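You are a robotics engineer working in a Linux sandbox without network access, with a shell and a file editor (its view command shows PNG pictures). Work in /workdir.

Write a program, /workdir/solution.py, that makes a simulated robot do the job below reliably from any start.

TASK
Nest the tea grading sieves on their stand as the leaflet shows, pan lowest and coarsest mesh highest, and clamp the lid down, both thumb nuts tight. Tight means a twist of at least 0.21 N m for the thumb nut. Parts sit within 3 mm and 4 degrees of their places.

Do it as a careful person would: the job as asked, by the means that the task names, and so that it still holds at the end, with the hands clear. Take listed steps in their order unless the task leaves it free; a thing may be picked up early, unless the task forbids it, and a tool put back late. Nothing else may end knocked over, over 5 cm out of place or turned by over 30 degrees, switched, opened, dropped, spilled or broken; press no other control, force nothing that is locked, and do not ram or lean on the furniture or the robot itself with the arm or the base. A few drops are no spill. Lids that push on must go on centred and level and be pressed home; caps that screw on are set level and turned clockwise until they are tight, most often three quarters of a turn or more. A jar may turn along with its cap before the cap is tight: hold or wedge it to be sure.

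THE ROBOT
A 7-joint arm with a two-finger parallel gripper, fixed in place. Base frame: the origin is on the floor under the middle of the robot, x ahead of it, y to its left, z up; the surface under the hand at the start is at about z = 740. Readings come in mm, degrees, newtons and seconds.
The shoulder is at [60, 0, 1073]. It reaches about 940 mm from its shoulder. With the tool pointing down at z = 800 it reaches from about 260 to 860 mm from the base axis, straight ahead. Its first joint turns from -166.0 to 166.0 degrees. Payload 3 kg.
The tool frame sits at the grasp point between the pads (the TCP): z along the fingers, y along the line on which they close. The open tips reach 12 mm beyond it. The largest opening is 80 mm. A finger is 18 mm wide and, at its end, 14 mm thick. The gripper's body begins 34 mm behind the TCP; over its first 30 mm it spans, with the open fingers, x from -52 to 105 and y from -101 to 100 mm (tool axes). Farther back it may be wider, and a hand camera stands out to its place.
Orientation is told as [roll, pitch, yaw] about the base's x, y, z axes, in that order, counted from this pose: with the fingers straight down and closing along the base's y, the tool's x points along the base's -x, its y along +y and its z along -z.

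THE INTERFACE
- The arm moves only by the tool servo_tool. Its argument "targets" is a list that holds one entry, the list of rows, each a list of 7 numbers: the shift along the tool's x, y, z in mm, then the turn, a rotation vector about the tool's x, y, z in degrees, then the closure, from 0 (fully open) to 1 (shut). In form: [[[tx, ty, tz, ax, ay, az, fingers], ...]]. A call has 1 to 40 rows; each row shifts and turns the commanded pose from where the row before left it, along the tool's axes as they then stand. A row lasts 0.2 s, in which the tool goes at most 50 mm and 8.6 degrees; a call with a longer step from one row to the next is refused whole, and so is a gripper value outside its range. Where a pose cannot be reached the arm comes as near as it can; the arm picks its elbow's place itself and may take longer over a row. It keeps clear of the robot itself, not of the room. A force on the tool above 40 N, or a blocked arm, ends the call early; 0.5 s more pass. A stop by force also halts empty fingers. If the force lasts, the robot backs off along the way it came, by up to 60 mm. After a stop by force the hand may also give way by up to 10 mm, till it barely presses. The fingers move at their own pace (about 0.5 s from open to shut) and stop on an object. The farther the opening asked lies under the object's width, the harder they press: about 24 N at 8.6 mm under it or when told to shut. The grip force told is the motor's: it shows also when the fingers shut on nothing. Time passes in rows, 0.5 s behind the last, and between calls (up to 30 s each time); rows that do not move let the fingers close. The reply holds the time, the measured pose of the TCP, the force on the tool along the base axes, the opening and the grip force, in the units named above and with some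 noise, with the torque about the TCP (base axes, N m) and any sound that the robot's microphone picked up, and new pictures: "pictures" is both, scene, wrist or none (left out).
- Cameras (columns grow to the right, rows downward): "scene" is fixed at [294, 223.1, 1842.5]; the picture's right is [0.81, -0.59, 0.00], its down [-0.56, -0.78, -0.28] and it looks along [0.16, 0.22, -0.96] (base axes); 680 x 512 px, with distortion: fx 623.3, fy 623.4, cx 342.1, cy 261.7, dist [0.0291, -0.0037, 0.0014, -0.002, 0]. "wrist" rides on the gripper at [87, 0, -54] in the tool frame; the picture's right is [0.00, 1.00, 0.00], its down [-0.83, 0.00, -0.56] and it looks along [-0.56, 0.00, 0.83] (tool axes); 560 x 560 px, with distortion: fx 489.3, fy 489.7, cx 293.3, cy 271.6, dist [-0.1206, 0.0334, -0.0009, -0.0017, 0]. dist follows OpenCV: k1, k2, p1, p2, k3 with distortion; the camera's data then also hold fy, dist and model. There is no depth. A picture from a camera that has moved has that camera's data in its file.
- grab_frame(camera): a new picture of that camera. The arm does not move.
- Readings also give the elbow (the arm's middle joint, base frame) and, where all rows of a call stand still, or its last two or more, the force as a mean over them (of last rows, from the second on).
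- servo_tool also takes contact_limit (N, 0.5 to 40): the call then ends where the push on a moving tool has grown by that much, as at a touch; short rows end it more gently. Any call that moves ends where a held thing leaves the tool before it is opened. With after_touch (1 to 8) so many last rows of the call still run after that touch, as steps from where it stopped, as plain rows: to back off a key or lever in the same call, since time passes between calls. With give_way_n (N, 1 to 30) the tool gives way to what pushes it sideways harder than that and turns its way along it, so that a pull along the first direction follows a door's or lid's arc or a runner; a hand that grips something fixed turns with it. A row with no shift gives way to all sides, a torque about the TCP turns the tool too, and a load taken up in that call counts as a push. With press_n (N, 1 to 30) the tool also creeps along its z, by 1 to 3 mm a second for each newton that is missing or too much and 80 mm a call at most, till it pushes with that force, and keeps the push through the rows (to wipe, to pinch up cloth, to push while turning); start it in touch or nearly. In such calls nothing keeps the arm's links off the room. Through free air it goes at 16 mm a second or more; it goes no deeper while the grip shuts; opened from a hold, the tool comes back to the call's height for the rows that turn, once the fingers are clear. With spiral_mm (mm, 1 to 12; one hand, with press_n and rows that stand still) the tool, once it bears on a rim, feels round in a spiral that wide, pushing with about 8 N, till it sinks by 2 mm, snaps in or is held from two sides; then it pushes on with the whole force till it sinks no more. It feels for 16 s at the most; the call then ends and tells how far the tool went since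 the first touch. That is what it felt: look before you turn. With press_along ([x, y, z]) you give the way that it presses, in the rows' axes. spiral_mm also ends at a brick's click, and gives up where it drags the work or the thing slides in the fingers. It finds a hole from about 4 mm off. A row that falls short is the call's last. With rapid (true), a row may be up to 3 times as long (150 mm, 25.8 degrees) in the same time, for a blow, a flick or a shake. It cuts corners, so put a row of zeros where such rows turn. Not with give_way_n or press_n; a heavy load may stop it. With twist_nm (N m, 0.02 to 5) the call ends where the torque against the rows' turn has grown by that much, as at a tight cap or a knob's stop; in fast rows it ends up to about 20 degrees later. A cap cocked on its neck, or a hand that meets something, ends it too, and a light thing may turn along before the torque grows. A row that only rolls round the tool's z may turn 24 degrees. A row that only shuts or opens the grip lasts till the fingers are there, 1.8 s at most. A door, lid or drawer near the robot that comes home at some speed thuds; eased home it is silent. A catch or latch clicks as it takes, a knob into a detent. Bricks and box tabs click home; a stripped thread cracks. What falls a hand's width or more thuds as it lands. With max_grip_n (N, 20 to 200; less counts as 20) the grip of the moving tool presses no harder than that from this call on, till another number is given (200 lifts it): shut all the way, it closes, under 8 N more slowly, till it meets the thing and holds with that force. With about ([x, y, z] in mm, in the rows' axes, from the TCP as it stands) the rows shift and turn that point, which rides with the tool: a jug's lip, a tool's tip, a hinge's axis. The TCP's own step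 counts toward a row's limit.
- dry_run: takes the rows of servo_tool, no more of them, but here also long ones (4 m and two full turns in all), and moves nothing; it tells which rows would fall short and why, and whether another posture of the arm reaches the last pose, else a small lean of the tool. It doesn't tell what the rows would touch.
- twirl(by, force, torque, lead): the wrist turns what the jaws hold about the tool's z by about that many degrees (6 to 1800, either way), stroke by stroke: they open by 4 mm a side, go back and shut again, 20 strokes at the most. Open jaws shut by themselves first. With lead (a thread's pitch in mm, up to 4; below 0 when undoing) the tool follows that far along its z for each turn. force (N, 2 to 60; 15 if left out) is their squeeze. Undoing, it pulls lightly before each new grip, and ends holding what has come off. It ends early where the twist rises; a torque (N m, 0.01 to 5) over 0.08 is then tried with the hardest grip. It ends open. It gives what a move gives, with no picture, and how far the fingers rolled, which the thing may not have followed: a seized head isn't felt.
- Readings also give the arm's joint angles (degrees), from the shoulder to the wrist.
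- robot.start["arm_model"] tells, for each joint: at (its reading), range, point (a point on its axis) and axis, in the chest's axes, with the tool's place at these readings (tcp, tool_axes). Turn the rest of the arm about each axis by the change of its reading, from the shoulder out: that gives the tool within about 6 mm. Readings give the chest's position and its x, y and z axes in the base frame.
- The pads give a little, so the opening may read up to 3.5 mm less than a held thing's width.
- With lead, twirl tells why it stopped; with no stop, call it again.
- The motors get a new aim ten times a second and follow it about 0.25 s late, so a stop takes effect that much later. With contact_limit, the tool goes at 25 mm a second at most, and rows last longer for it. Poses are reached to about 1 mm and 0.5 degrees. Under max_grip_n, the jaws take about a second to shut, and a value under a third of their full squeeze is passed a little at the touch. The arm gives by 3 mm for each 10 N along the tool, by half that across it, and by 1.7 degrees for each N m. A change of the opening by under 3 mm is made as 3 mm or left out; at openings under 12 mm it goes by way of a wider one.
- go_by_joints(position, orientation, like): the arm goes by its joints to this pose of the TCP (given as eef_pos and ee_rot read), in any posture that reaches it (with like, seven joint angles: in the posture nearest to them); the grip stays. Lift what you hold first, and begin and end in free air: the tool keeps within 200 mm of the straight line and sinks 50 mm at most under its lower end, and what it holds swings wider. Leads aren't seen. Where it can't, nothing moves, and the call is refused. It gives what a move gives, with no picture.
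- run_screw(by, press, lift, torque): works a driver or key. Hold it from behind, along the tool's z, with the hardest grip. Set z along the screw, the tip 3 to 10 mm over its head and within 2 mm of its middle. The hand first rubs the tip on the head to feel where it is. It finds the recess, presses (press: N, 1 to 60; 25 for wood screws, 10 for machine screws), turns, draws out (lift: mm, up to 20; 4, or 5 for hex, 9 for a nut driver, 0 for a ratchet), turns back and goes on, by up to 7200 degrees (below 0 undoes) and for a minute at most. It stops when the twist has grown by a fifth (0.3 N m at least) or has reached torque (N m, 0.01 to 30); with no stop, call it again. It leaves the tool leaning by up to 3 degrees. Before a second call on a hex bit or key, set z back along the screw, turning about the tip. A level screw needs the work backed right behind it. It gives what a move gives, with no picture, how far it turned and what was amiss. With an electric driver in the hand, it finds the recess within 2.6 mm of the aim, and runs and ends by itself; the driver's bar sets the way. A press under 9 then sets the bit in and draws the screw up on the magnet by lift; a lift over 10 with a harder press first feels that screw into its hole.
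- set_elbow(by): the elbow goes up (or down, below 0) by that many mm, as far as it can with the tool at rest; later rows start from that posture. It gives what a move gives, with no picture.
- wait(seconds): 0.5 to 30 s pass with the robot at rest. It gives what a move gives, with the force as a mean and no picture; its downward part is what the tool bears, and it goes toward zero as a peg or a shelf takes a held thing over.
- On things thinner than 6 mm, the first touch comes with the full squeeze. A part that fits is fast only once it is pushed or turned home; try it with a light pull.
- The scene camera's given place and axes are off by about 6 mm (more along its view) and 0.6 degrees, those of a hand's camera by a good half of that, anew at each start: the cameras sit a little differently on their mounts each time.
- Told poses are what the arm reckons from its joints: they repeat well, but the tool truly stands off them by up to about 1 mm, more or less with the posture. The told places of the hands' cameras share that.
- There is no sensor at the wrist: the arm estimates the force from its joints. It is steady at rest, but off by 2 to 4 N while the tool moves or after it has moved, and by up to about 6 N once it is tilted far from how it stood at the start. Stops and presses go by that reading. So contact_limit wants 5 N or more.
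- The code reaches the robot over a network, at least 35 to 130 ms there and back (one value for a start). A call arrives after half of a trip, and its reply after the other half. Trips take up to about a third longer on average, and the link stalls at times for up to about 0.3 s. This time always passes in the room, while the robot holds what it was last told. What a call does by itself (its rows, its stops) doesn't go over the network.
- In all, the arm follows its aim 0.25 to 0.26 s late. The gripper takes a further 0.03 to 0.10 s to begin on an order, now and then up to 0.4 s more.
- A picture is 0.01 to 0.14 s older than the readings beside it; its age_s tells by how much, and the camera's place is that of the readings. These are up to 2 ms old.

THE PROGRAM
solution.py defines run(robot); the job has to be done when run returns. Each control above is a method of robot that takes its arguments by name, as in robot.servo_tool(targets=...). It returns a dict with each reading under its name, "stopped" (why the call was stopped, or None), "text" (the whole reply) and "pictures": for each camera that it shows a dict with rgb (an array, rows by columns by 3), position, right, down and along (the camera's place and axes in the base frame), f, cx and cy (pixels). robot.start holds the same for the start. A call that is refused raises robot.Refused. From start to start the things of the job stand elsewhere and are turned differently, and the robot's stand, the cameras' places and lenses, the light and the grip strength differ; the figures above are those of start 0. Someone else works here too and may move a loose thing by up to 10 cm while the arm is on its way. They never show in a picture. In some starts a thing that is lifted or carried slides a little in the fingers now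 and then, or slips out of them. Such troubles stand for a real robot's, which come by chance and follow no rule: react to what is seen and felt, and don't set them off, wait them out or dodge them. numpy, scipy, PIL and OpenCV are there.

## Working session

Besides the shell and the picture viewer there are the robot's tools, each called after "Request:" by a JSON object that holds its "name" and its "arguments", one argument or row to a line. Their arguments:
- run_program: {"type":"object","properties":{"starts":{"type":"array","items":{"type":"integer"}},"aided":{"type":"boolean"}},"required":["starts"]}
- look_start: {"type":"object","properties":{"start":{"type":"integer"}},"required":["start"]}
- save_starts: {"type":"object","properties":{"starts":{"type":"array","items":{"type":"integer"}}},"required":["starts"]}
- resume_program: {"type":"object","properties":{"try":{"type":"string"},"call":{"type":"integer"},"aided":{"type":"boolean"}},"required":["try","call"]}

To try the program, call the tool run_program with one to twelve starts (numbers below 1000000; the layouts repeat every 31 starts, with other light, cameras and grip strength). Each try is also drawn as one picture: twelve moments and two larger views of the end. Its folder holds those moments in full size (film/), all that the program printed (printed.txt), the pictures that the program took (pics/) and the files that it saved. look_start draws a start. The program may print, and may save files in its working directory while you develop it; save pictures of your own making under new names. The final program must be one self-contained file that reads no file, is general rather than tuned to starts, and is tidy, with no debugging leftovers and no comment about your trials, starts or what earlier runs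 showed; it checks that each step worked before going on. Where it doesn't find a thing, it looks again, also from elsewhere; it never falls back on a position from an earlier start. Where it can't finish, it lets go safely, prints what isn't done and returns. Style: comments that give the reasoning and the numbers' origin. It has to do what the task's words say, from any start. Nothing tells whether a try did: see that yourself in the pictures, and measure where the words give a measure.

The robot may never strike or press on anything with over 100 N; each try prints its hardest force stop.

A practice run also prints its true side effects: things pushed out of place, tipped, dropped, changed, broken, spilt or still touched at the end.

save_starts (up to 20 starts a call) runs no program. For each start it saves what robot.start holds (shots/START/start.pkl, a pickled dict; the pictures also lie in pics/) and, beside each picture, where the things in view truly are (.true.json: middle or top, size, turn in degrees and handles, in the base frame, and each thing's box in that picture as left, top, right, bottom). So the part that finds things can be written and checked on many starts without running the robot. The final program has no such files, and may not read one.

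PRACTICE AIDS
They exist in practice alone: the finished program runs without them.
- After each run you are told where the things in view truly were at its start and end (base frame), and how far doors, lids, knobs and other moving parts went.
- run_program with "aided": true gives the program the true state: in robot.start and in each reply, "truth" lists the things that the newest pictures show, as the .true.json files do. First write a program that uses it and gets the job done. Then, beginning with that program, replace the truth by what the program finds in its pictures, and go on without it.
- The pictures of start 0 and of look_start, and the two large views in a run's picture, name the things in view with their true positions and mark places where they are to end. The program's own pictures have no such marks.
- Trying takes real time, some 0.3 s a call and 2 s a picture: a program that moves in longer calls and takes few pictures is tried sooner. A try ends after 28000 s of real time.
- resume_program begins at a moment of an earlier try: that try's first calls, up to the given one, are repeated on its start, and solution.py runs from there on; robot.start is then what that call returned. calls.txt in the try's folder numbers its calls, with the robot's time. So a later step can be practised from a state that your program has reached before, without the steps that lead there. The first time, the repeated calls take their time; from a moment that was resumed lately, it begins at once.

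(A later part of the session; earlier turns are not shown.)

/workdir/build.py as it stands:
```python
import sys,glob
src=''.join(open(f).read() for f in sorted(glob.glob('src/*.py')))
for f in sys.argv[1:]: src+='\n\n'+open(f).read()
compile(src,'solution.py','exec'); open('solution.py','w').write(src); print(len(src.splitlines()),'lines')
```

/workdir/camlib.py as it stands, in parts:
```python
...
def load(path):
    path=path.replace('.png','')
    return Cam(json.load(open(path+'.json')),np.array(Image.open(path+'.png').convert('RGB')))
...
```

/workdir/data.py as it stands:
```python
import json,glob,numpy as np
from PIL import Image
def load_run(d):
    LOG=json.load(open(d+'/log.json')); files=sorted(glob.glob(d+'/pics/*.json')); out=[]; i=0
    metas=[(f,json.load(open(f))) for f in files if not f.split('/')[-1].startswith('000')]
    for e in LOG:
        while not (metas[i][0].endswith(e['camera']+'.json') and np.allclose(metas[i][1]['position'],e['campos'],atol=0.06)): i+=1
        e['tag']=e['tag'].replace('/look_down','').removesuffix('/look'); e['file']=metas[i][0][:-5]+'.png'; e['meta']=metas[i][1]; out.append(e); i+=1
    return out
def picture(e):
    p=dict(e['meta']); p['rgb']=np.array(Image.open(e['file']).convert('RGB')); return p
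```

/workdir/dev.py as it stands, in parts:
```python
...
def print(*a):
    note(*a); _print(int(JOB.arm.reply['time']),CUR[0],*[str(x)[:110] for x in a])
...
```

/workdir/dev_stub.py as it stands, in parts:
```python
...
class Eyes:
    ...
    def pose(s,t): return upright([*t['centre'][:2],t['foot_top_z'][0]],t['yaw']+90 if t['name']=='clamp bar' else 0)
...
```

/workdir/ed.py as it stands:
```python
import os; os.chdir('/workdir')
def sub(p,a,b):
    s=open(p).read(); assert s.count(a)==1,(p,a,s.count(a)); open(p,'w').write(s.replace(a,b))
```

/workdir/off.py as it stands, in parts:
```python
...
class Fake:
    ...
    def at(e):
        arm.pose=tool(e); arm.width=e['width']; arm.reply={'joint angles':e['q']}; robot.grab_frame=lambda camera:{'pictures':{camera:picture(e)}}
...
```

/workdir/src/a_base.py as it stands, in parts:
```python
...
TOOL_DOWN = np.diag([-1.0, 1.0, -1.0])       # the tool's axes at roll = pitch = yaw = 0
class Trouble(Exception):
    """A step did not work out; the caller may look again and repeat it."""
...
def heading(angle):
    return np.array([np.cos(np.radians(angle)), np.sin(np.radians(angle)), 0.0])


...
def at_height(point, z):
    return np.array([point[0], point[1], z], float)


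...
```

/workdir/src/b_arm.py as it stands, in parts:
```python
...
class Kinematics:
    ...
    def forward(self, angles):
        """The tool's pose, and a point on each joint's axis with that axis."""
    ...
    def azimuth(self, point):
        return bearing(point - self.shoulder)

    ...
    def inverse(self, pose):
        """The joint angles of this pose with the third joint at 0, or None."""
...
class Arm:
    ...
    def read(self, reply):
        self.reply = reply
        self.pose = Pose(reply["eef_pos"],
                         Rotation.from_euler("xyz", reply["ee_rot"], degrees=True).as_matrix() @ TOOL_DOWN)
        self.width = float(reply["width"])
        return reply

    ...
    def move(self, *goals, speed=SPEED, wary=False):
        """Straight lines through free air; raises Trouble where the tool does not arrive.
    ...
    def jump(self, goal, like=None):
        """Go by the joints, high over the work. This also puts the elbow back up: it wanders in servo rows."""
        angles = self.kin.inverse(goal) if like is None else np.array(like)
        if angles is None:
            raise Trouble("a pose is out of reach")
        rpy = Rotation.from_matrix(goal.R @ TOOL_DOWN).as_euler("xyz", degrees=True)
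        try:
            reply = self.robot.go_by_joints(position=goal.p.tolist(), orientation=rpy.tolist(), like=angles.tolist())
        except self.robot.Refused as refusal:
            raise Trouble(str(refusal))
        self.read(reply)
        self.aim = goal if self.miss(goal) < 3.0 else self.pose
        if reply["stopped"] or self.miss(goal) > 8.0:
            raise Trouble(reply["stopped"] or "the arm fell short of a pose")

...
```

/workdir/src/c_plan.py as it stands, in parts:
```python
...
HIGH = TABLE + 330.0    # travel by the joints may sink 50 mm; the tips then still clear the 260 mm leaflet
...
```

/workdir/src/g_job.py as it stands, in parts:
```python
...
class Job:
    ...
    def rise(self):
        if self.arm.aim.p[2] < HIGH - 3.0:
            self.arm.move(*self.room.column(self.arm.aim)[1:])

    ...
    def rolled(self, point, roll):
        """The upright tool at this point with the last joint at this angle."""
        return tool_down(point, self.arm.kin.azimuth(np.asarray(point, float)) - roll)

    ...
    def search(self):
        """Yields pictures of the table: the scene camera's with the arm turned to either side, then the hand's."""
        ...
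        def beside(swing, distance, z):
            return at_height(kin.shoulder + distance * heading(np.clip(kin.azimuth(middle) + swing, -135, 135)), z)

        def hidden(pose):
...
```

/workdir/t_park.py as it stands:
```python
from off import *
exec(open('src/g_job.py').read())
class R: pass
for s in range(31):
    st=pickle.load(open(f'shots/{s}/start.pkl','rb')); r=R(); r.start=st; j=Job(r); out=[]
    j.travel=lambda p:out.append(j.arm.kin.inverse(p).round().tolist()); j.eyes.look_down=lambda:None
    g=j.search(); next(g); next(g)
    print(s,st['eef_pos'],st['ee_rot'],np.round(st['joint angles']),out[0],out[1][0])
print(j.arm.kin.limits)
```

```bash
cd /workdir && timeout 500 python t_park.py; cat runs/017_start56/calls.txt | head -8; cat runs/017_start58/calls.txt | head -8; cat runs/017_start56/printed.txt | head
```

```text
0 [64.6, 545.3, 1038.2] [-0.1, 0.0, -0.1] [ 89.   2.   1. 122.   0.  57.  90.] [109.0, -32.0, 0.0, 141.0, 0.0, 71.0, 0.0] -11.0
1 [475.4, 97.6, 1035.3] [0.0, -0.1, 0.1] [ 13. -18.   0. 144.   0.  54.  13.] [68.0, -32.0, 0.0, 141.0, -0.0, 71.0, 0.0] -52.0
2 [432.8, -218.9, 1034.6] [0.0, 0.0, 0.0] [ 15. -24. -43. 142. -19.  57. -15.] [20.0, -32.0, 0.0, 141.0, -0.0, 71.0, -0.0] -100.0
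3 [133.3, 518.3, 1039.4] [0.0, 0.0, 0.0] [ 81.  -2.   1. 126.   0.  56.  82.] [113.0, -32.0, 0.0, 141.0, -0.0, 71.0, -0.0] -7.0
4 [521.8, 62.5, 1015.1] [0.0, 0.0, 0.0] [  8. -10.   0. 139.   0.  51.   8.] [23.0, -32.0, 0.0, 141.0, 0.0, 71.0, -0.0] -117.0
5 [449.7, -61.5, 1008.4] [0.0, 0.0, 0.0] [ -8. -22.  -1. 152.  -1.  50.  -8.] [-56.0, -32.0, 0.0, 141.0, 0.0, 71.0, 0.0] 84.0
6 [423.5, 28.9, 1012.4] [0.0, 0.0, 0.0] [  4. -28.   1. 156.   0.  52.   4.] [-87.0, -32.0, 0.0, 141.0, 0.0, 71.0, -0.0] 93.0
7 [511.2, -0.5, 1101.2] [0.0, -0.1, 0.0] [  0. -18.  -0. 134.   0.  64.   0.] [46.0, -32.0, 0.0, 141.0, 0.0, 71.0, 0.0] -94.0
8 [354.8, 331.2, 1071.7] [-0.1, 0.1, -0.1] [ 47. -18.   1. 138.   0.  60.  48.] [102.0, -32.0, 0.0, 141.0, -0.0, 71.0, -0.0] -18.0
9 [430.1, -212.8, 1037.9] [-0.1, 0.1, 0.2] [  4. -22. -32. 143. -14.  56. -19.] [-72.0, -32.0, 0.0, 141.0, -0.0, 71.0, 0.0] 88.0
10 [484.8, 9.4, 999.6] [0.0, 0.0, 0.0] [  1. -16.   0. 147.   0.  48.   1.] [-18.0, -32.0, 0.0, 141.0, 0.0, 71.0, 0.0] 102.0
11 [223.8, -313.2, 1080.0] [0.0, 0.0, 0.0] [-59. -36.  -3. 151.  -2.  64. -61.] [-76.0, -32.0, 0.0, 141.0, -0.0, 71.0, 0.0] 44.0
12 [527.3, -80.3, 1051.7] [-0.1, 0.1, 0.2] [  5. -12. -14. 134.  -4.  57.  -7.] [-30.0, -32.0, 0.0, 141.0, -0.0, 71.0, 0.0] 110.0
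13 [489.5, -47.5, 1002.2] [0.0, -0.1, 0.2] [ -3. -15.  -4. 146.  -1.  49.  -6.] [42.0, -32.0, 0.0, 141.0, -0.0, 71.0, -0.0] -98.0
14 [415.7, -55.9, 1048.3] [0.0, 0.0, 0.0] [ -7. -32.  -2. 154.  -1.  59.  -8.] [-45.0, -32.0, 0.0, 141.0, 0.0, 71.0, 0.0] 95.0
15 [265.7, 423.8, 1031.1] [0.0, 0.0, 0.0] [ 64. -10.   0. 137.   0.  54.  64.] [97.0, -32.0, 0.0, 141.0, 0.0, 71.0, 0.0] -43.0
16 [205.4, 342.0, 1059.3] [0.1, 0.0, -0.2] [ 66. -31.   1. 151.   1.  60.  66.] [89.0, -32.0, 0.0, 141.0, 0.0, 71.0, 0.0] -31.0
17 [381.1, 300.5, 1027.7] [0.1, 0.0, 0.0] [ 43. -16.   0. 142.   0.  53.  43.] [102.0, -32.0, 0.0, 141.0, -0.0, 71.0, 0.0] -18.0
18 [396.9, -17.2, 1063.1] [0.0, 0.0, 0.0] [ -1. -38.  -2. 155.  -1.  63.  -2.] [-18.0, -32.0, 0.0, 141.0, 0.0, 71.0, -0.0] 102.0
19 [334.9, 448.9, 1067.4] [0.0, 0.0, 0.1] [ 58.  -3.   0. 123.   0.  60.  58.] [78.0, -32.0, 0.0, 141.0, 0.0, 71.0, -0.0] -62.0
20 [204.6, 318.5, 1070.6] [0.1, 0.0, 0.0] [ 65. -36.   1. 153.   0.  63.  65.] [109.0, -32.0, 0.0, 141.0, 0.0, 71.0, 0.0] -11.0
21 [419.3, 244.6, 1057.3] [0.0, -0.1, 0.0] [ 32. -19.   2. 141.   1.  58.  34.] [60.0, -32.0, 0.0, 141.0, 0.0, 71.0, -0.0] -80.0
22 [285.9, 411.8, 995.3] [0.0, 0.0, -0.1] [ 61.  -8.   0. 139.   0.  48.  61.] [104.0, -32.0, 0.0, 141.0, -0.0, 71.0, -0.0] -16.0
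23 [443.1, 164.7, 991.8] [0.0, 0.0, 0.0] [ 23. -16.   1. 149.   0.  47.  23.] [65.0, -32.0, 0.0, 141.0, -0.0, 71.0, -0.0] -55.0
24 [467.1, 130.8, 1030.8] [0.0, 0.0, 0.0] [ 17. -18.   1. 144.   0.  54.  18.] [48.0, -32.0, 0.0, 141.0, -0.0, 71.0, 0.0] -112.0
25 [484.1, 30.9, 1020.3] [0.0, 0.0, -0.1] [  3. -17.   1. 146.   0.  52.   4.] [-10.0, -32.0, 0.0, 141.0, 0.0, 71.0, -0.0] 130.0
26 [397.5, -278.0, 1011.1] [0.0, 0.0, 0.0] [  9. -21. -48. 143. -20.  53. -24.] [-55.0, -32.0, 0.0, 141.0, 0.0, 71.0, 0.0] 85.0
27 [286.9, 470.5, 1079.3] [0.0, 0.0, 0.1] [ 63.  -5.   2. 123.   0.  62.  64.] [112.0, -32.0, 0.0, 141.0, 0.0, 71.0, -0.0] -8.0
28 [398.5, 100.1, 1079.8] [0.0, 0.0, 0.0] [ 16. -36.   0. 151.   0.  64.  16.] [56.0, -32.0, 0.0, 141.0, -0.0, 71.0, -0.0] -84.0
29 [480.7, -52.5, 1036.2] [0.0, 0.0, -0.1] [ -5. -19.  -2. 144.  -1.  55.  -6.] [-46.0, -32.0, 0.0, 141.0, -0.0, 71.0, -0.0] 94.0
30 [328.1, 453.7, 1089.2] [0.0, -0.1, 0.0] [ 59.  -4.   0. 121.   0.  63.  59.] [113.0, -32.0, 0.0, 141.0, -0.0, 71.0, -0.0] -87.0
[[-164.  164.]
 [ -99.   99.]
 [-164.  164.]
 [   6.  174.]
 [-164.  164.]
 [ -33.  179.]
 [-209.  119.]]
1 1.2 s servo_tool
0  Trouble: it found no way there; nothing moved
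0  Trouble: it found no way there; nothing moved
0  Trouble: it found no way there; nothing moved
0  Trouble: it found no way there; nothing moved
0  Trouble: it found no way there; nothing moved
0  Trouble: it found no way there; nothing moved
0  Trouble: it found no way there; nothing moved
0  Trouble: it found no way there; nothing moved
0  Not done: find the stand, lay the bar ready, nest the pan, nest the blue sieve, nest the green sieve, nest thecat: runs/017_start56/calls.txt: No such file or directory
```

```bash
cd /workdir && tail -30 runs/017_start59/detail.txt | cut -c1-220; cat off.py; cat TODO.txt
```

```text
  584.9   pic 78 tighten/height/look
  584.9   locate nut True 0.73 [ 606.1 -128.1  940.2] tilt 0.3 in stand [ -0.3 -79.2 200.2] ERR [ 0.2  0.9 -0.3] truetilt 0
  638.1   twirl 720 False [ 605.7 -129.1  953.7] tilt 0.8 [720.0, 6, [-0.27, -0.18, 0.12], [-0.59, 1.52, 1.05], None]
  639.1   pic 79 tighten/height/look
  639.1   locate nut True 0.72 [ 606.1 -128.   937.8] tilt 0.4 in stand [ -0.4 -79.1 197.8] ERR [0.1 1.  0.3] truetilt 0
  654.8   twirl 720 True [ 606.6 -128.7  953.8] tilt 0.2 [2.0, 2, [-0.26, -0.26, 0.11], [-1.14, 0.83, 0.76], 'the twist at the wrist rose to the torque asked for']
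  655.8   pic 80 tighten/height/look
  655.8   locate nut True 0.75 [ 606.2 -128.1  937.6] tilt 0.2 in stand [ -0.2 -79.2 197.6] ERR [0.2 0.9 0.1] truetilt 0
  664.2   feel -30.0 False z 960.4
  665.2   pic 81 tighten/height/look
  665.2   locate nut True 0.82 [652.1  25.4 945.2] tilt 0.2 in stand [ -0.3  81.  205.2] ERR [ 0.2  1.4 -0.3] truetilt 0
  719.3   twirl 720 False [650.9  24.  958.9] tilt 1.1 [720.0, 6, [-0.01, -0.22, 0.0], [-0.13, 0.15, 1.22], None]
  720.3   pic 82 tighten/height/look
  720.3   locate nut True 0.83 [652.1  25.4 942.5] tilt 0.2 in stand [ -0.4  81.  202.5] ERR [ 0.1  1.4 -0. ] truetilt 0
  774.3   twirl 720 False [651.6  24.1 956.2] tilt 0.7 [720.0, 6, [-0.13, -0.15, -0.01], [-0.17, 0.71, 1.27], None]
  775.3   pic 83 tighten/height/look
  775.3   locate nut True 0.77 [652.   25.4 940.3] tilt 0.3 in stand [ -0.4  81.  200.3] ERR [ 0.   1.4 -0.2] truetilt 0
  828.6   twirl 720 False [651.7  24.4 953.5] tilt 0.2 [720.0, 6, [-0.18, -0.13, 0.03], [0.34, 0.67, -1.11], None]
  829.6   pic 84 tighten/height/look
  829.6   locate nut True 0.76 [652.2  25.2 937.5] tilt 0.2 in stand [ -0.2  80.9 197.5] ERR [ 0.2  1.3 -0. ] truetilt 0
  843.8   twirl 720 True [651.8  24.3 954.2] tilt 0.2 [1.0, 2, [-0.24, -0.13, 0.18], [0.51, 0.79, -0.09], 'the twist at the wrist rose to the torque asked for']
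  844.8   pic 85 tighten/height/look
  844.8   locate nut True 0.74 [652.2  25.3 937.6] tilt 0.2 in stand [ -0.3  80.9 197.6] ERR [0.2 1.3 0.1] truetilt 0
  854.5   feel -30.0 False z 954.0
  855.5   pic 86 tighten/height/look
  855.5   locate nut True 0.74 [ 606.3 -128.1  937.7] tilt 0.3 in stand [ -0.1 -79.1 197.7] ERR [0.3 1.  0.2] truetilt 0
  882.2   twirl 720 True [ 606.2 -129.5  953.5] tilt 0.0 [111.0, 4, [-0.06, -0.1, 0.03], [0.06, -0.48, 0.21], 'the twist at the wrist rose to the torque asked for']
  883.1   pic 87 tighten/height/look
  883.1   locate nut True 0.75 [ 606.4 -128.6  938.1] tilt 0.2 in stand [  0.1 -79.6 198.1] ERR [0.4 0.4 0.6] truetilt 0
  885.3 The sieves are nested and both nuts are tight.
import sys,time,pickle,json,glob
from data import *
exec(''.join(open(f).read() for f in sorted(glob.glob('src/[a-f]_*.py'))))
np.set_printoptions(precision=2,suppress=True,linewidth=200)
KIND={'brass pan':'pan','sieve lid':'lid','thumb nut':'nut','clamp bar':'bar'}
RUNS=sorted(d[:-9] for d in glob.glob('runs/*/log.json'))
def tool(e): return Pose(e['p'],e['R'])
def view(e,table=None,mount=None):
    v=View(picture(e)); v.hide_fingers(tool(e),e['width'])
    if mount is not None: v.pose=v.told.nudged(mount)
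    if table is not None: v.classify(table)
    return v
def tpose(t):
    foot=[*t['centre'][:2],t['foot_top_z'][0]]
    if t['name']=='sieve stand': return upright(foot,bearing(foot)+wrap(t['yaw']+90-bearing(foot),180))
    return upright(foot,t['yaw']+90 if t['name']=='clamp bar' else 0)
def draw(v,pose,model,k=1,reach=3):
    im=cv2.resize(v.rgb.astype(np.uint8),None,fx=k,fy=k,interpolation=cv2.INTER_CUBIC)
    P,px,n,f,num=find_edges(v,pose,model(pose.local(v.pose.p)),reach)
    for u,x in zip(px,f): cv2.circle(im,tuple(int(round((c+.5)*k-.5)) for c in u),1,(0,255,0) if abs(x)<1.5 else (255,0,0),-1)
    return im[...,::-1]

class Fake:
    pass
def eyes_for(d):
    st=pickle.load(open('shots/0/start.pkl','rb')); arm=Fake(); arm.kin=Kinematics(st); room=Room(arm.kin); robot=Fake(); E=Eyes(robot,arm,room)
    def at(e):
        arm.pose=tool(e); arm.width=e['width']; arm.reply={'joint angles':e['q']}; robot.grab_frame=lambda camera:{'pictures':{camera:picture(e)}}
    return E,at
def tname(t): return KIND.get(t['name'],t['name'])
def restore(d,e):
    """Eyes and room as they were at a logged picture."""
    E,at=eyes_for(d); at(e); E.mount=np.array(e['mount']); E.table=None if e['table'] is None else np.array(e['table'])
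    if e['stand']: E.room.stand=upright(e['stand'][:3],e['stand'][3])
    for n,placed,p,R in e['parts']:
        q=Part(n.split()[-1],Pose(p,R)); q.name=n; q.placed=placed; E.room.parts.append(q)
    return E
- layout 17: nut behind right post, no grip with conservative wrist model
- check colour<->mesh order in all layouts
```

```bash
cd /workdir && ls runs/017_start56 runs/017_start58 shots/25/pics; python -c "
import cv2,numpy as np,glob
a=[cv2.imread(glob.glob(f'shots/{s}/pics/*scene.png')[0]) for s in (25,27)]
cv2.imwrite('v/p2527.png',np.hstack(a))"
```

```text
runs/017_start56:
detail.txt
film
film.png
pics
printed.txt
solution.py

runs/017_start58:
calls.txt
detail.txt
film
film.png
pics
printed.txt
solution.py

shots/25/pics:
000_scene.json
000_scene.png
000_scene.true.json
000_wrist.json
000_wrist.png
000_wrist.true.json
```

View /workdir/v/p2527.png

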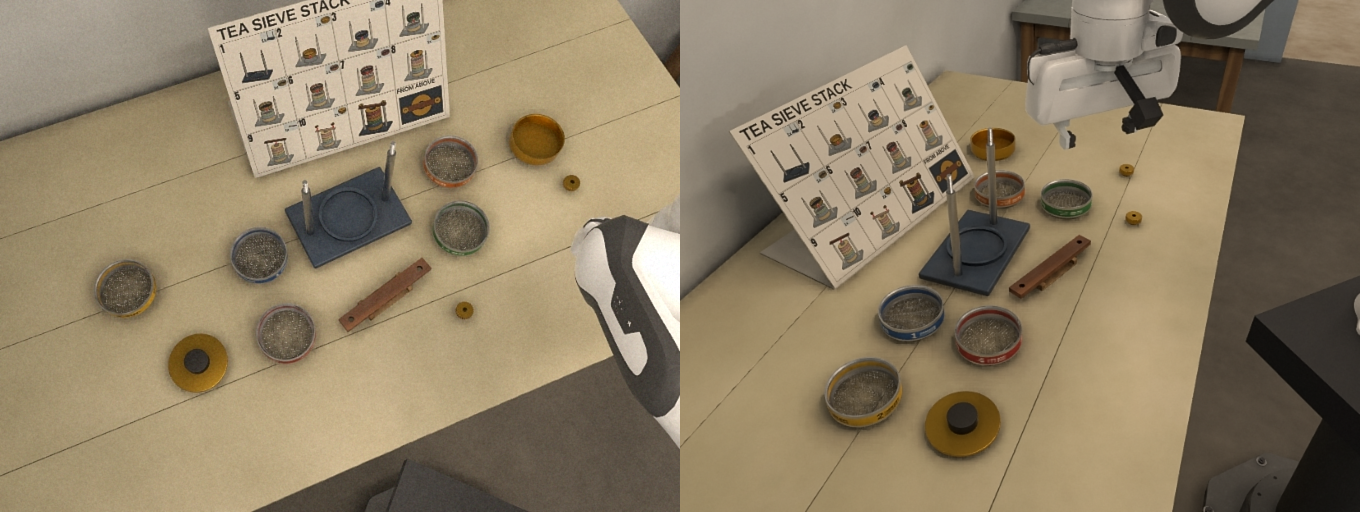

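```bash
cd /workdir && cat runs/017_start58/calls.txt runs/017_start58/printed.txt | cut -c1-200 | head; cat > dbg4.py <<'EOF'
def run(robot):
    j=Job(robot); arm=j.arm; kin=arm.kin
    out=[]; tr=j.travel
    j.travel=lambda p:out.append(p); j.eyes.look_down=lambda:None
    g=j.search(); next(g); next(g); j.travel=tr
    j.rise(); home=arm.aim; hq=list(arm.reply['joint angles'])
    def tryit(tag,goal,like):
        rpy = Rotation.from_matrix(goal.R @ TOOL_DOWN).as_euler("xyz", degrees=True)
        kw={} if like is None else dict(like=[float(v) for v in like])
        try:
            r=robot.go_by_joints(position=goal.p.tolist(),orientation=rpy.tolist(),**kw); arm.read(r); arm.aim=arm.pose
            print(tag,goal.p.round(),'OK',np.round(r['joint angles']),r['stopped'])
            rpy = Rotation.from_matrix(home.R @ TOOL_DOWN).as_euler("xyz", degrees=True)
            try: arm.read(robot.go_by_joints(position=home.p.tolist(),orientation=rpy.tolist(),like=hq)); arm.aim=arm.pose
            except robot.Refused as e: print('  back refused',e)
        except robot.Refused as e: print(tag,goal.p.round(),'REFUSED',e)
    p=out[0]; az=kin.azimuth(p.p)
    tryit('park',p,kin.inverse(p)); tryit('nolike',p,None)
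    for d,z,a in ((430,HIGH+60,az),(480,HIGH+60,az),(380,HIGH,az),(380,HIGH+60,az-15),(380,HIGH+60,az+15),(430,HIGH,az)):
        q=j.rolled(at_height(kin.shoulder+d*heading(a),z),0.0); tryit(f'{d} {z} {a:.0f}',q,kin.inverse(q))
    tryit('other',out[1],kin.inverse(out[1]))
EOF
python build.py dbg4.py
```

```text
1 1.2 s servo_tool
1  Trouble: it found no way there; nothing moved
1  Trouble: it found no way there; nothing moved
1  Trouble: it found no way there; nothing moved
1  Trouble: it found no way there; nothing moved
1  Trouble: it found no way there; nothing moved
1  Trouble: it found no way there; nothing moved
1  Trouble: it found no way there; nothing moved
1  Trouble: it found no way there; nothing moved
1  Not done: find the stand, lay the bar ready, nest the pan, nest the blue sieve, nest the green sieve, nest the
1596 lines
```

Request:
{"name": "run_program", "arguments": {
  "starts": [56,58],
  "aided": true
}}

```text
start 56: the program ran to its end; ended at 8 s after 10 calls; force stops 0; side effects: none; picture: runs/018_start56/film.png
truly, at the start (base frame, mm): sieve stand middle [535.0, 480.0, 849.0], turned -41.0 degrees; brass pan middle [833.0, 194.0, 756.0], turned -35.0 degrees; blue sieve middle [393.0, 600.0, 756.0], turned -51.0 degrees; green sieve middle [591.0, 271.0, 756.0], turned -44.0 degrees; yellow sieve middle [240.0, 795.0, 756.0], turned 171.0 degrees; orange sieve middle [718.0, 337.0, 756.0], turned -61.0 degrees; red sieve middle [277.0, 492.0, 756.0], turned -58.0 degrees; sieve lid middle [171.0, 615.0, 753.0], turned 76.0 degrees; clamp bar middle [414.0, 355.0, 758.0], turned -30.0 degrees; thumb nut middle [443.0, 212.0, 748.0], turned -38.0 degrees; thumb nut middle [771.0, 102.0, 748.0], turned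 8.0 degrees
truly, at the end (base frame, mm): sieve stand middle [535.0, 480.0, 849.0], turned -41.0 degrees; brass pan middle [833.0, 194.0, 756.0], turned -35.0 degrees; blue sieve middle [393.0, 600.0, 756.0], turned -51.0 degrees; green sieve middle [591.0, 271.0, 756.0], turned -44.0 degrees; yellow sieve middle [240.0, 795.0, 756.0], turned 171.0 degrees; orange sieve middle [718.0, 337.0, 756.0], turned -61.0 degrees; red sieve middle [277.0, 492.0, 756.0], turned -58.0 degrees; sieve lid middle [171.0, 615.0, 753.0], turned 76.0 degrees; clamp bar middle [414.0, 355.0, 758.0], turned -30.0 degrees; thumb nut middle [443.0, 212.0, 748.0], turned -38.0 degrees; thumb nut middle [771.0, 102.0, 748.0], turned 8.0 degrees
park [-177.  297. 1130.] REFUSED it found no way there; nothing moved
nolike [-177.  297. 1130.] REFUSED it found no way there; nothing moved
430 1130.0 129 [-208.  336. 1130.] REFUSED it found no way there; nothing moved
480 1130.0 129 [-239.  375. 1130.] REFUSED it found no way there; nothing moved
380 1070.0 129 [-177.  297. 1070.] REFUSED it found no way there; nothing moved
380 1130.0 114 [ -92.  348. 1130.] REFUSED it found no way there; nothing moved
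380 1130.0 144 [-246.  226. 1130.] REFUSED it found no way there; nothing moved
430 1070.0 129 [-208.  336. 1070.] REFUSED it found no way there; nothing moved
other [ 432.  -76. 1130.] OK [-11. -32.  -0. 141.  -0.  71.  -0.] None

start 58: the program ran to its end; ended at 32 s after 16 calls; force stops 0; side effects: none; picture: runs/018_start58/film.png
truly, at the start (base frame, mm): sieve stand middle [510.0, 572.0, 849.0], turned -46.0 degrees; brass pan middle [847.0, 399.0, 756.0], turned 82.0 degrees; blue sieve middle [392.0, 733.0, 756.0], turned -39.0 degrees; green sieve middle [575.0, 350.0, 756.0], turned -154.0 degrees; yellow sieve middle [269.0, 840.0, 756.0], turned -16.0 degrees; orange sieve middle [666.0, 460.0, 756.0], turned -38.0 degrees; red sieve middle [294.0, 638.0, 756.0], turned -61.0 degrees; sieve lid middle [167.0, 729.0, 753.0], turned -36.0 degrees; clamp bar middle [403.0, 471.0, 758.0], turned -67.0 degrees; thumb nut middle [469.0, 255.0, 748.0], turned -147.0 degrees; thumb nut middle [627.0, 172.0, 748.0], turned -35.0 degrees; bar rest middle [403.0, 471.0, 746.0], turned -67.0 degrees
truly, at the end (base frame, mm): sieve stand middle [510.0, 572.0, 849.0], turned -46.0 degrees; brass pan middle [847.0, 399.0, 756.0], turned 82.0 degrees; blue sieve middle [392.0, 733.0, 756.0], turned -39.0 degrees; green sieve middle [575.0, 350.0, 756.0], turned -154.0 degrees; yellow sieve middle [269.0, 840.0, 756.0], turned -16.0 degrees; orange sieve middle [666.0, 460.0, 756.0], turned -38.0 degrees; red sieve middle [294.0, 638.0, 756.0], turned -61.0 degrees; sieve lid middle [167.0, 729.0, 753.0], turned -36.0 degrees; clamp bar middle [403.0, 471.0, 758.0], turned -67.0 degrees; thumb nut middle [469.0, 255.0, 748.0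], turned -147.0 degrees; thumb nut middle [627.0, 172.0, 748.0], turned -35.0 degrees; bar rest middle [403.0, 471.0, 746.0], turned -67.0 degrees
park [ -82.  352. 1130.] REFUSED it found no way there; nothing moved
nolike [ -82.  352. 1130.] OK [120. -32.  -7. 141.  -4.  71.   4.] None
430 1130.0 112 [-101.  399. 1130.] OK [109. -23.   3. 134.   1.  69.  -1.] None
480 1130.0 112 [-120.  445. 1130.] OK [108. -14.   3. 125.   1.  69.  -1.] None
380 1070.0 112 [ -82.  352. 1070.] REFUSED it found no way there; nothing moved
380 1130.0 97 [  14.  377. 1130.] OK [ 93. -32.   3. 141.   2.  71.  -2.] None
380 1130.0 127 [-169.  303. 1130.] REFUSED it found no way there; nothing moved
430 1070.0 112 [-101.  399. 1070.] OK [109. -20.   3. 140.   1.  60.  -1.] None
other [ 436.  -53. 1130.] OK [ -8. -32.  -0. 141.  -0.  71.  -0.] None
```

```bash
cd /workdir && ls runs/018_start56/film runs/018_start58/film; python -c "
import cv2,numpy as np,glob,json
a=[cv2.imread(sorted(glob.glob(f'runs/018_start{s}/film/*.png'))[-1]) for s in (56,58)]
print([x.shape for x in a])
cv2.imwrite('v/p2527.png',np.hstack(a))
for s in (25,27): print(json.load(open(f'shots/{s}/pics/000_scene.json'))['position'])
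"
```

```text
runs/018_start56/film:
00_0s.png
01_0s.png
02_0s.png
03_8s.png
04_8s.png
05_8s.png
06_8s.png
07_8s.png
08_8s.png
09_8s.png
10_8s.png
11_8s.png

runs/018_start58/film:
00_0s.png
01_6s.png
02_6s.png
03_14s.png
04_14s.png
05_21s.png
06_21s.png
07_26s.png
08_26s.png
09_32s.png
10_32s.png
11_32s.png
[(400, 640, 3), (400, 640, 3)]
[60.7, 297.1, 1856.4]
[-315.3, 857.6, 1459.1]
```

View /workdir/runs/018_start58/film.png

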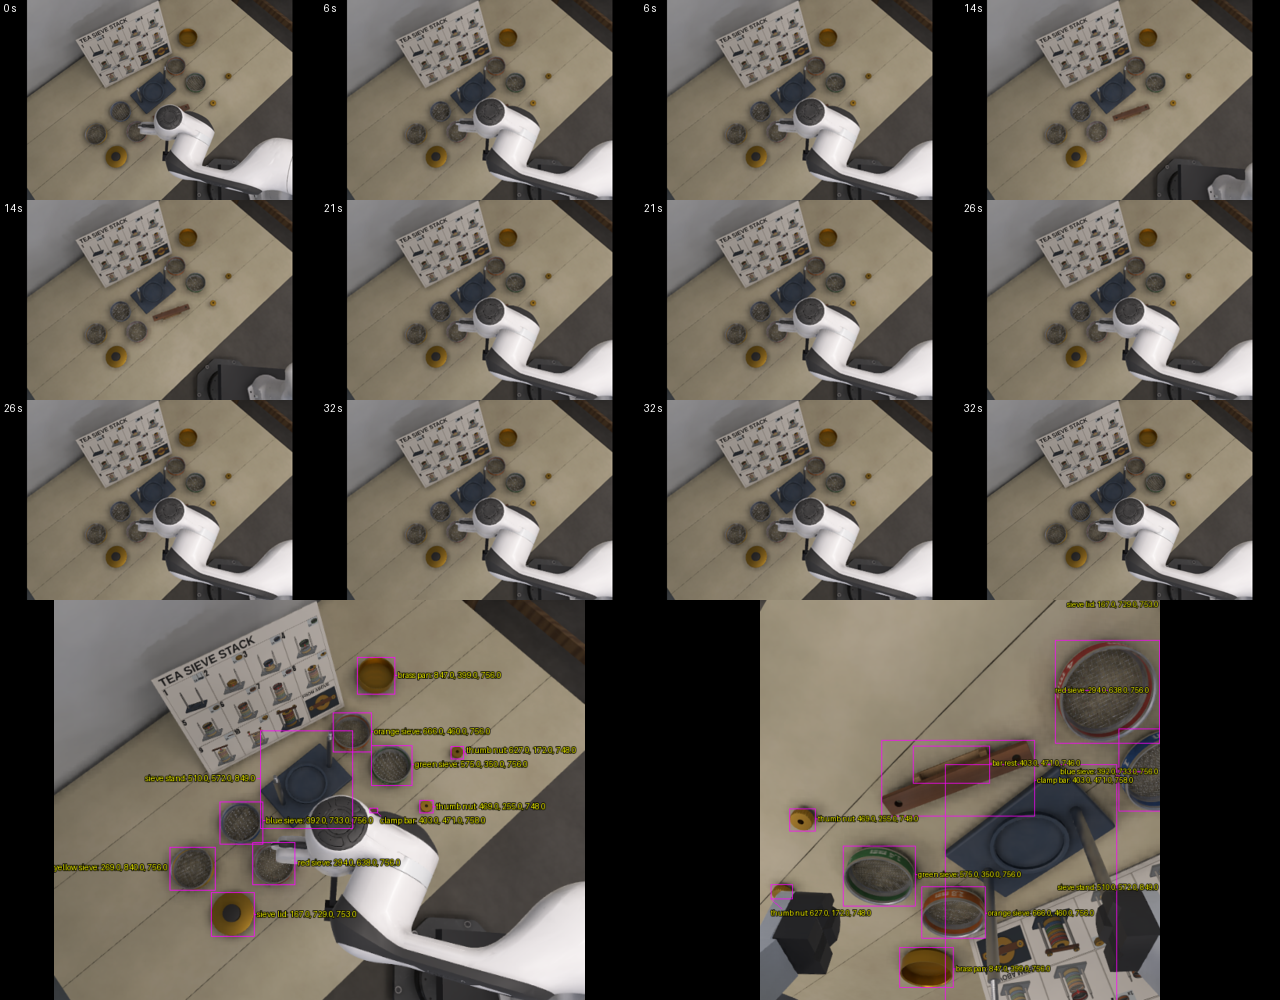

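```bash
cd /workdir && cat > dbg4.py <<'EOF'
def run(robot):
    j=Job(robot); arm=j.arm; kin=arm.kin
    j.rise()
    def tryit(a,d=380,z=HIGH+60,roll=0.0,like=True):
        goal=j.rolled(at_height(kin.shoulder+d*heading(a),z),roll)
        rpy = Rotation.from_matrix(goal.R @ TOOL_DOWN).as_euler("xyz", degrees=True)
        kw={} if not like else dict(like=[float(v) for v in kin.inverse(goal)])
        try:
            r=robot.go_by_joints(position=goal.p.tolist(),orientation=rpy.tolist(),**kw); arm.read(r); arm.aim=arm.pose
            print(a,d,z,roll,'OK',np.round(r['joint angles']),r['stopped'],r['time'])
        except robot.Refused as e: print(a,d,z,roll,'REFUSED',e)
    for a in (45,75,97,105,112,120,129,140,100,60,20,-20,-60,-100,-130,-60,0,100,-10,110,-20,120): tryit(a)
    tryit(45); tryit(45,roll=90); tryit(45,roll=-180); tryit(45,roll=90)
    tryit(0,700,HIGH); tryit(60,700,HIGH); tryit(0,700,HIGH); tryit(80,700,HIGH); tryit(0,700,HIGH); tryit(95,700,HIGH)
EOF
python build.py dbg4.py
```

```text
1589 lines
```

Request:
{"name": "run_program", "arguments": {
  "starts": [56,58],
  "aided": true
}}

```text
start 56: the program ran to its end; ended at 82 s after 32 calls; force stops 0; side effects: none; picture: runs/019_start56/film.png
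truly, at the start (base frame, mm): sieve stand middle [535.0, 480.0, 849.0], turned -41.0 degrees; brass pan middle [833.0, 194.0, 756.0], turned -35.0 degrees; blue sieve middle [393.0, 600.0, 756.0], turned -51.0 degrees; green sieve middle [591.0, 271.0, 756.0], turned -44.0 degrees; yellow sieve middle [240.0, 795.0, 756.0], turned 171.0 degrees; orange sieve middle [718.0, 337.0, 756.0], turned -61.0 degrees; red sieve middle [277.0, 492.0, 756.0], turned -58.0 degrees; sieve lid middle [171.0, 615.0, 753.0], turned 76.0 degrees; clamp bar middle [414.0, 355.0, 758.0], turned -30.0 degrees; thumb nut middle [443.0, 212.0, 748.0], turned -38.0 degrees; thumb nut middle [771.0, 102.0, 748.0], turned 8.0 degrees
truly, at the end (base frame, mm): sieve stand middle [535.0, 480.0, 849.0], turned -41.0 degrees; brass pan middle [833.0, 194.0, 756.0], turned -35.0 degrees; blue sieve middle [393.0, 600.0, 756.0], turned -51.0 degrees; green sieve middle [591.0, 271.0, 756.0], turned -44.0 degrees; yellow sieve middle [240.0, 795.0, 756.0], turned 171.0 degrees; orange sieve middle [718.0, 337.0, 756.0], turned -61.0 degrees; red sieve middle [277.0, 492.0, 756.0], turned -58.0 degrees; sieve lid middle [171.0, 615.0, 753.0], turned 76.0 degrees; clamp bar middle [414.0, 355.0, 758.0], turned -30.0 degrees; thumb nut middle [443.0, 212.0, 748.0], turned -38.0 degrees; thumb nut middle [771.0, 102.0, 748.0], turned 8.0 degrees
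45 380 1130.0 0.0 OK [ 44. -32.   1. 141.   1.  71.  -0.] None 2.9
75 380 1130.0 0.0 OK [ 77. -32.  -2. 141.  -1.  71.   1.] None 4.7
97 380 1130.0 0.0 OK [ 94. -32.   2. 141.   1.  71.  -1.] None 6.2
105 380 1130.0 0.0 OK [102. -32.   3. 141.   1.  71.  -1.] None 7.3
112 380 1130.0 0.0 REFUSED it found no way there; nothing moved
120 380 1130.0 0.0 REFUSED it found no way there; nothing moved
129 380 1130.0 0.0 REFUSED it found no way there; nothing moved
140 380 1130.0 0.0 REFUSED it found no way there; nothing moved
100 380 1130.0 0.0 OK [ 97. -32.   2. 141.   2.  71.  -2.] None 8.8
60 380 1130.0 0.0 OK [ 58. -32.   1. 141.   1.  71.  -1.] None 10.8
20 380 1130.0 0.0 OK [ 20. -32.   0. 141.   0.  71.  -0.] None 12.8
-20 380 1130.0 0.0 OK [-20. -32.  -0. 141.   0.  71.  -0.] None 14.7
-60 380 1130.0 0.0 OK [-60. -32.  -0. 141.  -0.  71.  -0.] None 16.7
-100 380 1130.0 0.0 OK [-97. -32.  -3. 141.  -1.  71.   1.] None 18.6
-130 380 1130.0 0.0 OK [-126.  -32.   -3.  141.   -2.   71.    2.] None 20.4
-60 380 1130.0 0.0 OK [-60. -32.   0. 141.  -0.  71.   0.] None 23.1
0 380 1130.0 0.0 OK [  0. -32.   0. 141.  -0.  71.   0.] None 25.7
100 380 1130.0 0.0 OK [ 97. -32.   2. 141.   1.  71.  -1.] None 29.3
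-10 380 1130.0 0.0 OK [-10. -32.  -0. 141.   0.  71.   0.] None 33.1
110 380 1130.0 0.0 OK [107. -32.   3. 141.   2.  71.  -1.] None 37.3
-20 380 1130.0 0.0 OK [-19. -32.  -1. 141.  -0.  71.   0.] None 41.7
120 380 1130.0 0.0 REFUSED it found no way there; nothing moved
45 380 1130.0 0.0 OK [ 44. -32.   1. 141.   1.  71.  -1.] None 44.5
45 380 1130.0 90 OK [ 44. -32.   0. 141.   0.  71.  90.] None 47.4
45 380 1130.0 -180 OK [  46.  -32.   -1.  141.   -1.   71. -179.] None 54.6
45 380 1130.0 90 OK [ 45. -32.   0. 141.  -0.  71.  90.] None 61.8
0 700 1070.0 0.0 OK [ 0. 28. -1. 79.  0. 73. -0.] None 64.7
60 700 1070.0 0.0 OK [59. 28.  2. 80. -1. 72.  0.] None 68.0
0 700 1070.0 0.0 OK [ 0. 28. -1. 79.  1. 73. -0.] None 70.5
80 700 1070.0 0.0 OK [79. 28.  2. 80. -1. 72.  0.] None 73.5
0 700 1070.0 0.0 OK [ 0. 28. -0. 80.  0. 72. -0.] None 77.3
95 700 1070.0 0.0 OK [95. 28.  0. 80.  0. 73. -0.] None 81.6

start 58: the program ran to its end; ended at 83 s after 33 calls; force stops 0; side effects: none; picture: runs/019_start58/film.png
truly, at the start (base frame, mm): sieve stand middle [510.0, 572.0, 849.0], turned -46.0 degrees; brass pan middle [847.0, 399.0, 756.0], turned 82.0 degrees; blue sieve middle [392.0, 733.0, 756.0], turned -39.0 degrees; green sieve middle [575.0, 350.0, 756.0], turned -154.0 degrees; yellow sieve middle [269.0, 840.0, 756.0], turned -16.0 degrees; orange sieve middle [666.0, 460.0, 756.0], turned -38.0 degrees; red sieve middle [294.0, 638.0, 756.0], turned -61.0 degrees; sieve lid middle [167.0, 729.0, 753.0], turned -36.0 degrees; clamp bar middle [403.0, 471.0, 758.0], turned -67.0 degrees; thumb nut middle [469.0, 255.0, 748.0], turned -147.0 degrees; thumb nut middle [627.0, 172.0, 748.0], turned -35.0 degrees; bar rest middle [403.0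, 471.0, 746.0], turned -67.0 degrees
truly, at the end (base frame, mm): sieve stand middle [510.0, 572.0, 849.0], turned -46.0 degrees; brass pan middle [847.0, 399.0, 756.0], turned 82.0 degrees; blue sieve middle [392.0, 733.0, 756.0], turned -39.0 degrees; green sieve middle [575.0, 350.0, 756.0], turned -154.0 degrees; yellow sieve middle [269.0, 840.0, 756.0], turned -16.0 degrees; orange sieve middle [666.0, 460.0, 756.0], turned -38.0 degrees; red sieve middle [294.0, 638.0, 756.0], turned -61.0 degrees; sieve lid middle [167.0, 729.0, 753.0], turned -36.0 degrees; clamp bar middle [403.0, 471.0, 758.0], turned -67.0 degrees; thumb nut middle [469.0, 255.0, 748.0], turned -147.0 degrees; thumb nut middle [627.0, 172.0, 748.0], turned -35.0 degrees
45 380 1130.0 0.0 OK [ 44. -32.   1. 141.   1.  71.  -1.] None 3.6
75 380 1130.0 0.0 OK [ 77. -32.  -2. 141.  -1.  71.   1.] None 5.4
97 380 1130.0 0.0 OK [ 94. -32.   2. 141.   1.  71.  -1.] None 6.9
105 380 1130.0 0.0 OK [102. -32.   3. 141.   2.  71.  -1.] None 7.9
112 380 1130.0 0.0 REFUSED it found no way there; nothing moved
120 380 1130.0 0.0 REFUSED it found no way there; nothing moved
129 380 1130.0 0.0 REFUSED it found no way there; nothing moved
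140 380 1130.0 0.0 REFUSED it found no way there; nothing moved
100 380 1130.0 0.0 OK [ 97. -32.   2. 141.   1.  71.  -2.] None 9.4
60 380 1130.0 0.0 OK [ 58. -32.   1. 141.   1.  71.  -1.] None 11.3
20 380 1130.0 0.0 OK [ 19. -32.   0. 141.   0.  71.  -1.] None 13.3
-20 380 1130.0 0.0 OK [-19. -32.  -1. 141.  -0.  71.   0.] None 15.2
-60 380 1130.0 0.0 OK [-60. -32.  -0. 141.   0.  71.  -0.] None 17.2
-100 380 1130.0 0.0 OK [-97. -32.  -2. 141.  -1.  71.   1.] None 19.1
-130 380 1130.0 0.0 OK [-126.  -32.   -3.  141.   -2.   71.    2.] None 20.9
-60 380 1130.0 0.0 OK [-60. -32.   0. 141.   0.  71.  -0.] None 23.6
0 380 1130.0 0.0 OK [  0. -32.   0. 141.   0.  71.   0.] None 26.1
100 380 1130.0 0.0 OK [ 97. -32.   3. 141.   1.  71.  -1.] None 29.7
-10 380 1130.0 0.0 OK [-10. -32.  -0. 141.  -0.  71.   0.] None 33.5
110 380 1130.0 0.0 OK [107. -32.   3. 141.   1.  71.  -1.] None 37.6
-20 380 1130.0 0.0 OK [-19. -32.  -1. 141.  -0.  71.   0.] None 42.0
120 380 1130.0 0.0 REFUSED it found no way there; nothing moved
45 380 1130.0 0.0 OK [ 44. -32.   1. 141.   1.  71.  -1.] None 44.8
45 380 1130.0 90 OK [ 45. -32.  -0. 141.  -0.  71.  90.] None 47.7
45 380 1130.0 -180 OK [  47.  -32.   -1.  141.   -1.   71. -179.] None 54.9
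45 380 1130.0 90 OK [ 44. -32.   1. 141.   0.  71.  90.] None 62.0
0 700 1070.0 0.0 OK [ 1. 28. -1. 79.  0. 73. -0.] None 65.0
60 700 1070.0 0.0 OK [59. 28.  2. 80. -1. 72.  0.] None 67.4
0 700 1070.0 0.0 OK [ 0. 28. -0. 79.  0. 73.  0.] None 70.7
80 700 1070.0 0.0 OK [78. 28.  2. 79. -1. 73.  1.] None 74.5
0 700 1070.0 0.0 OK [ 1. 28. -1. 79.  0. 73. -0.] None 78.3
95 700 1070.0 0.0 OK [94. 28.  1. 80. -0. 72.  0.] None 82.5
```

```bash
cd /workdir && python - <<'EOF'
from ed import sub
sub('src/b_arm.py','''        except self.robot.Refused as refusal:
            raise Trouble(str(refusal))
''','''        except self.robot.Refused:
            # The same way in servo rows, kept from sinking under its lower end.
            way = [self.kin.forward(between)[0] for between in np.linspace(self.reply["joint angles"], angles, 12)]
            floor = min(self.aim.p[2], goal.p[2])
            return self.move(*[pose.at(max(pose.p[2], floor)) for pose in way[1:-1]], goal)
''')
sub('src/g_job.py','''            return at_height(kin.shoulder + distance * heading(np.clip(kin.azimuth(middle) + swing, -135, 135)), z)
''','''            # The arm stays out of the room behind the robot, which no camera shows.
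            return at_height(kin.shoulder + distance * heading(np.clip(kin.azimuth(middle) + swing, -95, 95)), z)
''')
EOF
cat > t_search.py <<'EOF'
from off import *
exec(open('src/g_job.py').read())
class R: pass
for s in range(31):
    st=pickle.load(open(f'shots/{s}/start.pkl','rb')); r=R(); r.start=st; j=Job(r); out=[]
    def tr(p):
        q=j.arm.kin.inverse(p); out.append(None if q is None else int(q[0]))
    j.travel=tr; j.eyes.look_down=lambda:None; j.eyes.look=lambda:None
    list(j.search()); print(s,out)
EOF
python t_search.py; python build.py dev.py
```

```text
0 [-11, 94, 42, 38, 80, 84, 17, 13, 101, 105, -7, -11, 101, 105, -32, -36]
1 [67, -52, 1, -2, 39, 43, -23, -27, 64, 68, -48, -52, 89, 93, -73, -77]
2 [19, -95, -46, -50, -8, -4, -71, -75, 16, 20, -96, -100, 41, 45, -101, -105]
3 [94, -7, 46, 42, 84, 88, 21, 17, 101, 105, -3, -7, 101, 105, -28, -32]
4 [23, -95, -43, -47, -5, -1, -68, -72, 19, 23, -93, -97, 44, 48, -101, -105]
5 [-56, 83, -2, -6, 35, 39, -27, -31, 60, 64, -52, -56, 85, 89, -77, -81]
6 [-86, 93, 6, 2, 44, 48, -18, -22, 69, 73, -43, -47, 94, 98, -68, -72]
7 [46, -93, -40, -44, -2, 1, -65, -69, 22, 26, -90, -94, 47, 51, -101, -105]
8 [94, -18, 35, 31, 73, 77, 10, 6, 98, 102, -14, -18, 101, 105, -39, -43]
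9 [-72, 87, 1, -2, 39, 43, -23, -27, 64, 68, -48, -52, 89, 93, -73, -77]
10 [-18, 95, 35, 31, 73, 77, 10, 6, 98, 102, -14, -18, 101, 105, -39, -43]
11 [-76, 43, -22, -26, 15, 19, -47, -51, 40, 44, -72, -76, 65, 69, -97, -101]
12 [-30, 94, 23, 19, 61, 65, -1, -5, 86, 90, -26, -30, 101, 105, -51, -55]
13 [42, -94, -24, -28, 13, 17, -49, -53, 38, 42, -74, -78, 63, 67, -99, -103]
14 [-44, 95, 8, 4, 46, 51, -16, -20, 71, 76, -41, -45, 96, 101, -66, -70]
15 [95, -42, 10, 6, 48, 52, -14, -18, 73, 77, -39, -43, 98, 102, -64, -68]
16 [89, -30, 22, 18, 60, 64, -2, -6, 85, 89, -27, -31, 101, 105, -52, -56]
17 [95, -18, 35, 31, 73, 77, 10, 6, 98, 102, -14, -18, 101, 105, -39, -43]
18 [-17, 94, 35, 31, 73, 77, 10, 6, 98, 102, -14, -18, 101, 105, -39, -43]
19 [78, -61, 11, 7, 49, 53, -13, -17, 74, 78, -38, -42, 99, 103, -63, -67]
20 [-11, 95, 41, 37, 80, 84, 16, 12, 101, 105, -8, -12, 101, 105, -33, -37]
21 [60, -79, -6, -10, 31, 35, -31, -35, 56, 60, -56, -60, 81, 85, -81, -85]
22 [95, -15, 37, 33, 75, 79, 12, 8, 100, 104, -12, -16, 101, 105, -37, -41]
23 [65, -54, -1, -5, 36, 41, -26, -30, 61, 66, -51, -55, 86, 91, -76, -80]
24 [48, -94, -38, -42, 0, 4, -63, -67, 25, 29, -88, -92, 50, 54, -101, -105]
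25 [-10, 95, 43, 39, 81, 85, 18, 14, 101, 105, -6, -10, 101, 105, -31, -35]
26 [-55, 84, -1, -5, 36, 40, -26, -30, 61, 65, -51, -55, 86, 90, -76, -80]
27 [94, -7, 45, 41, 83, 87, 20, 16, 101, 105, -4, -8, 101, 105, -29, -33]
28 [56, -83, -10, -14, 27, 31, -35, -39, 52, 56, -60, -64, 77, 81, -85, -89]
29 [-46, 93, 7, 3, 45, 49, -17, -21, 70, 74, -42, -46, 95, 99, -67, -71]
30 [94, -87, 6, 2, 44, 48, -18, -22, 69, 73, -43, -47, 94, 98, -68, -72]
1633 lines
```

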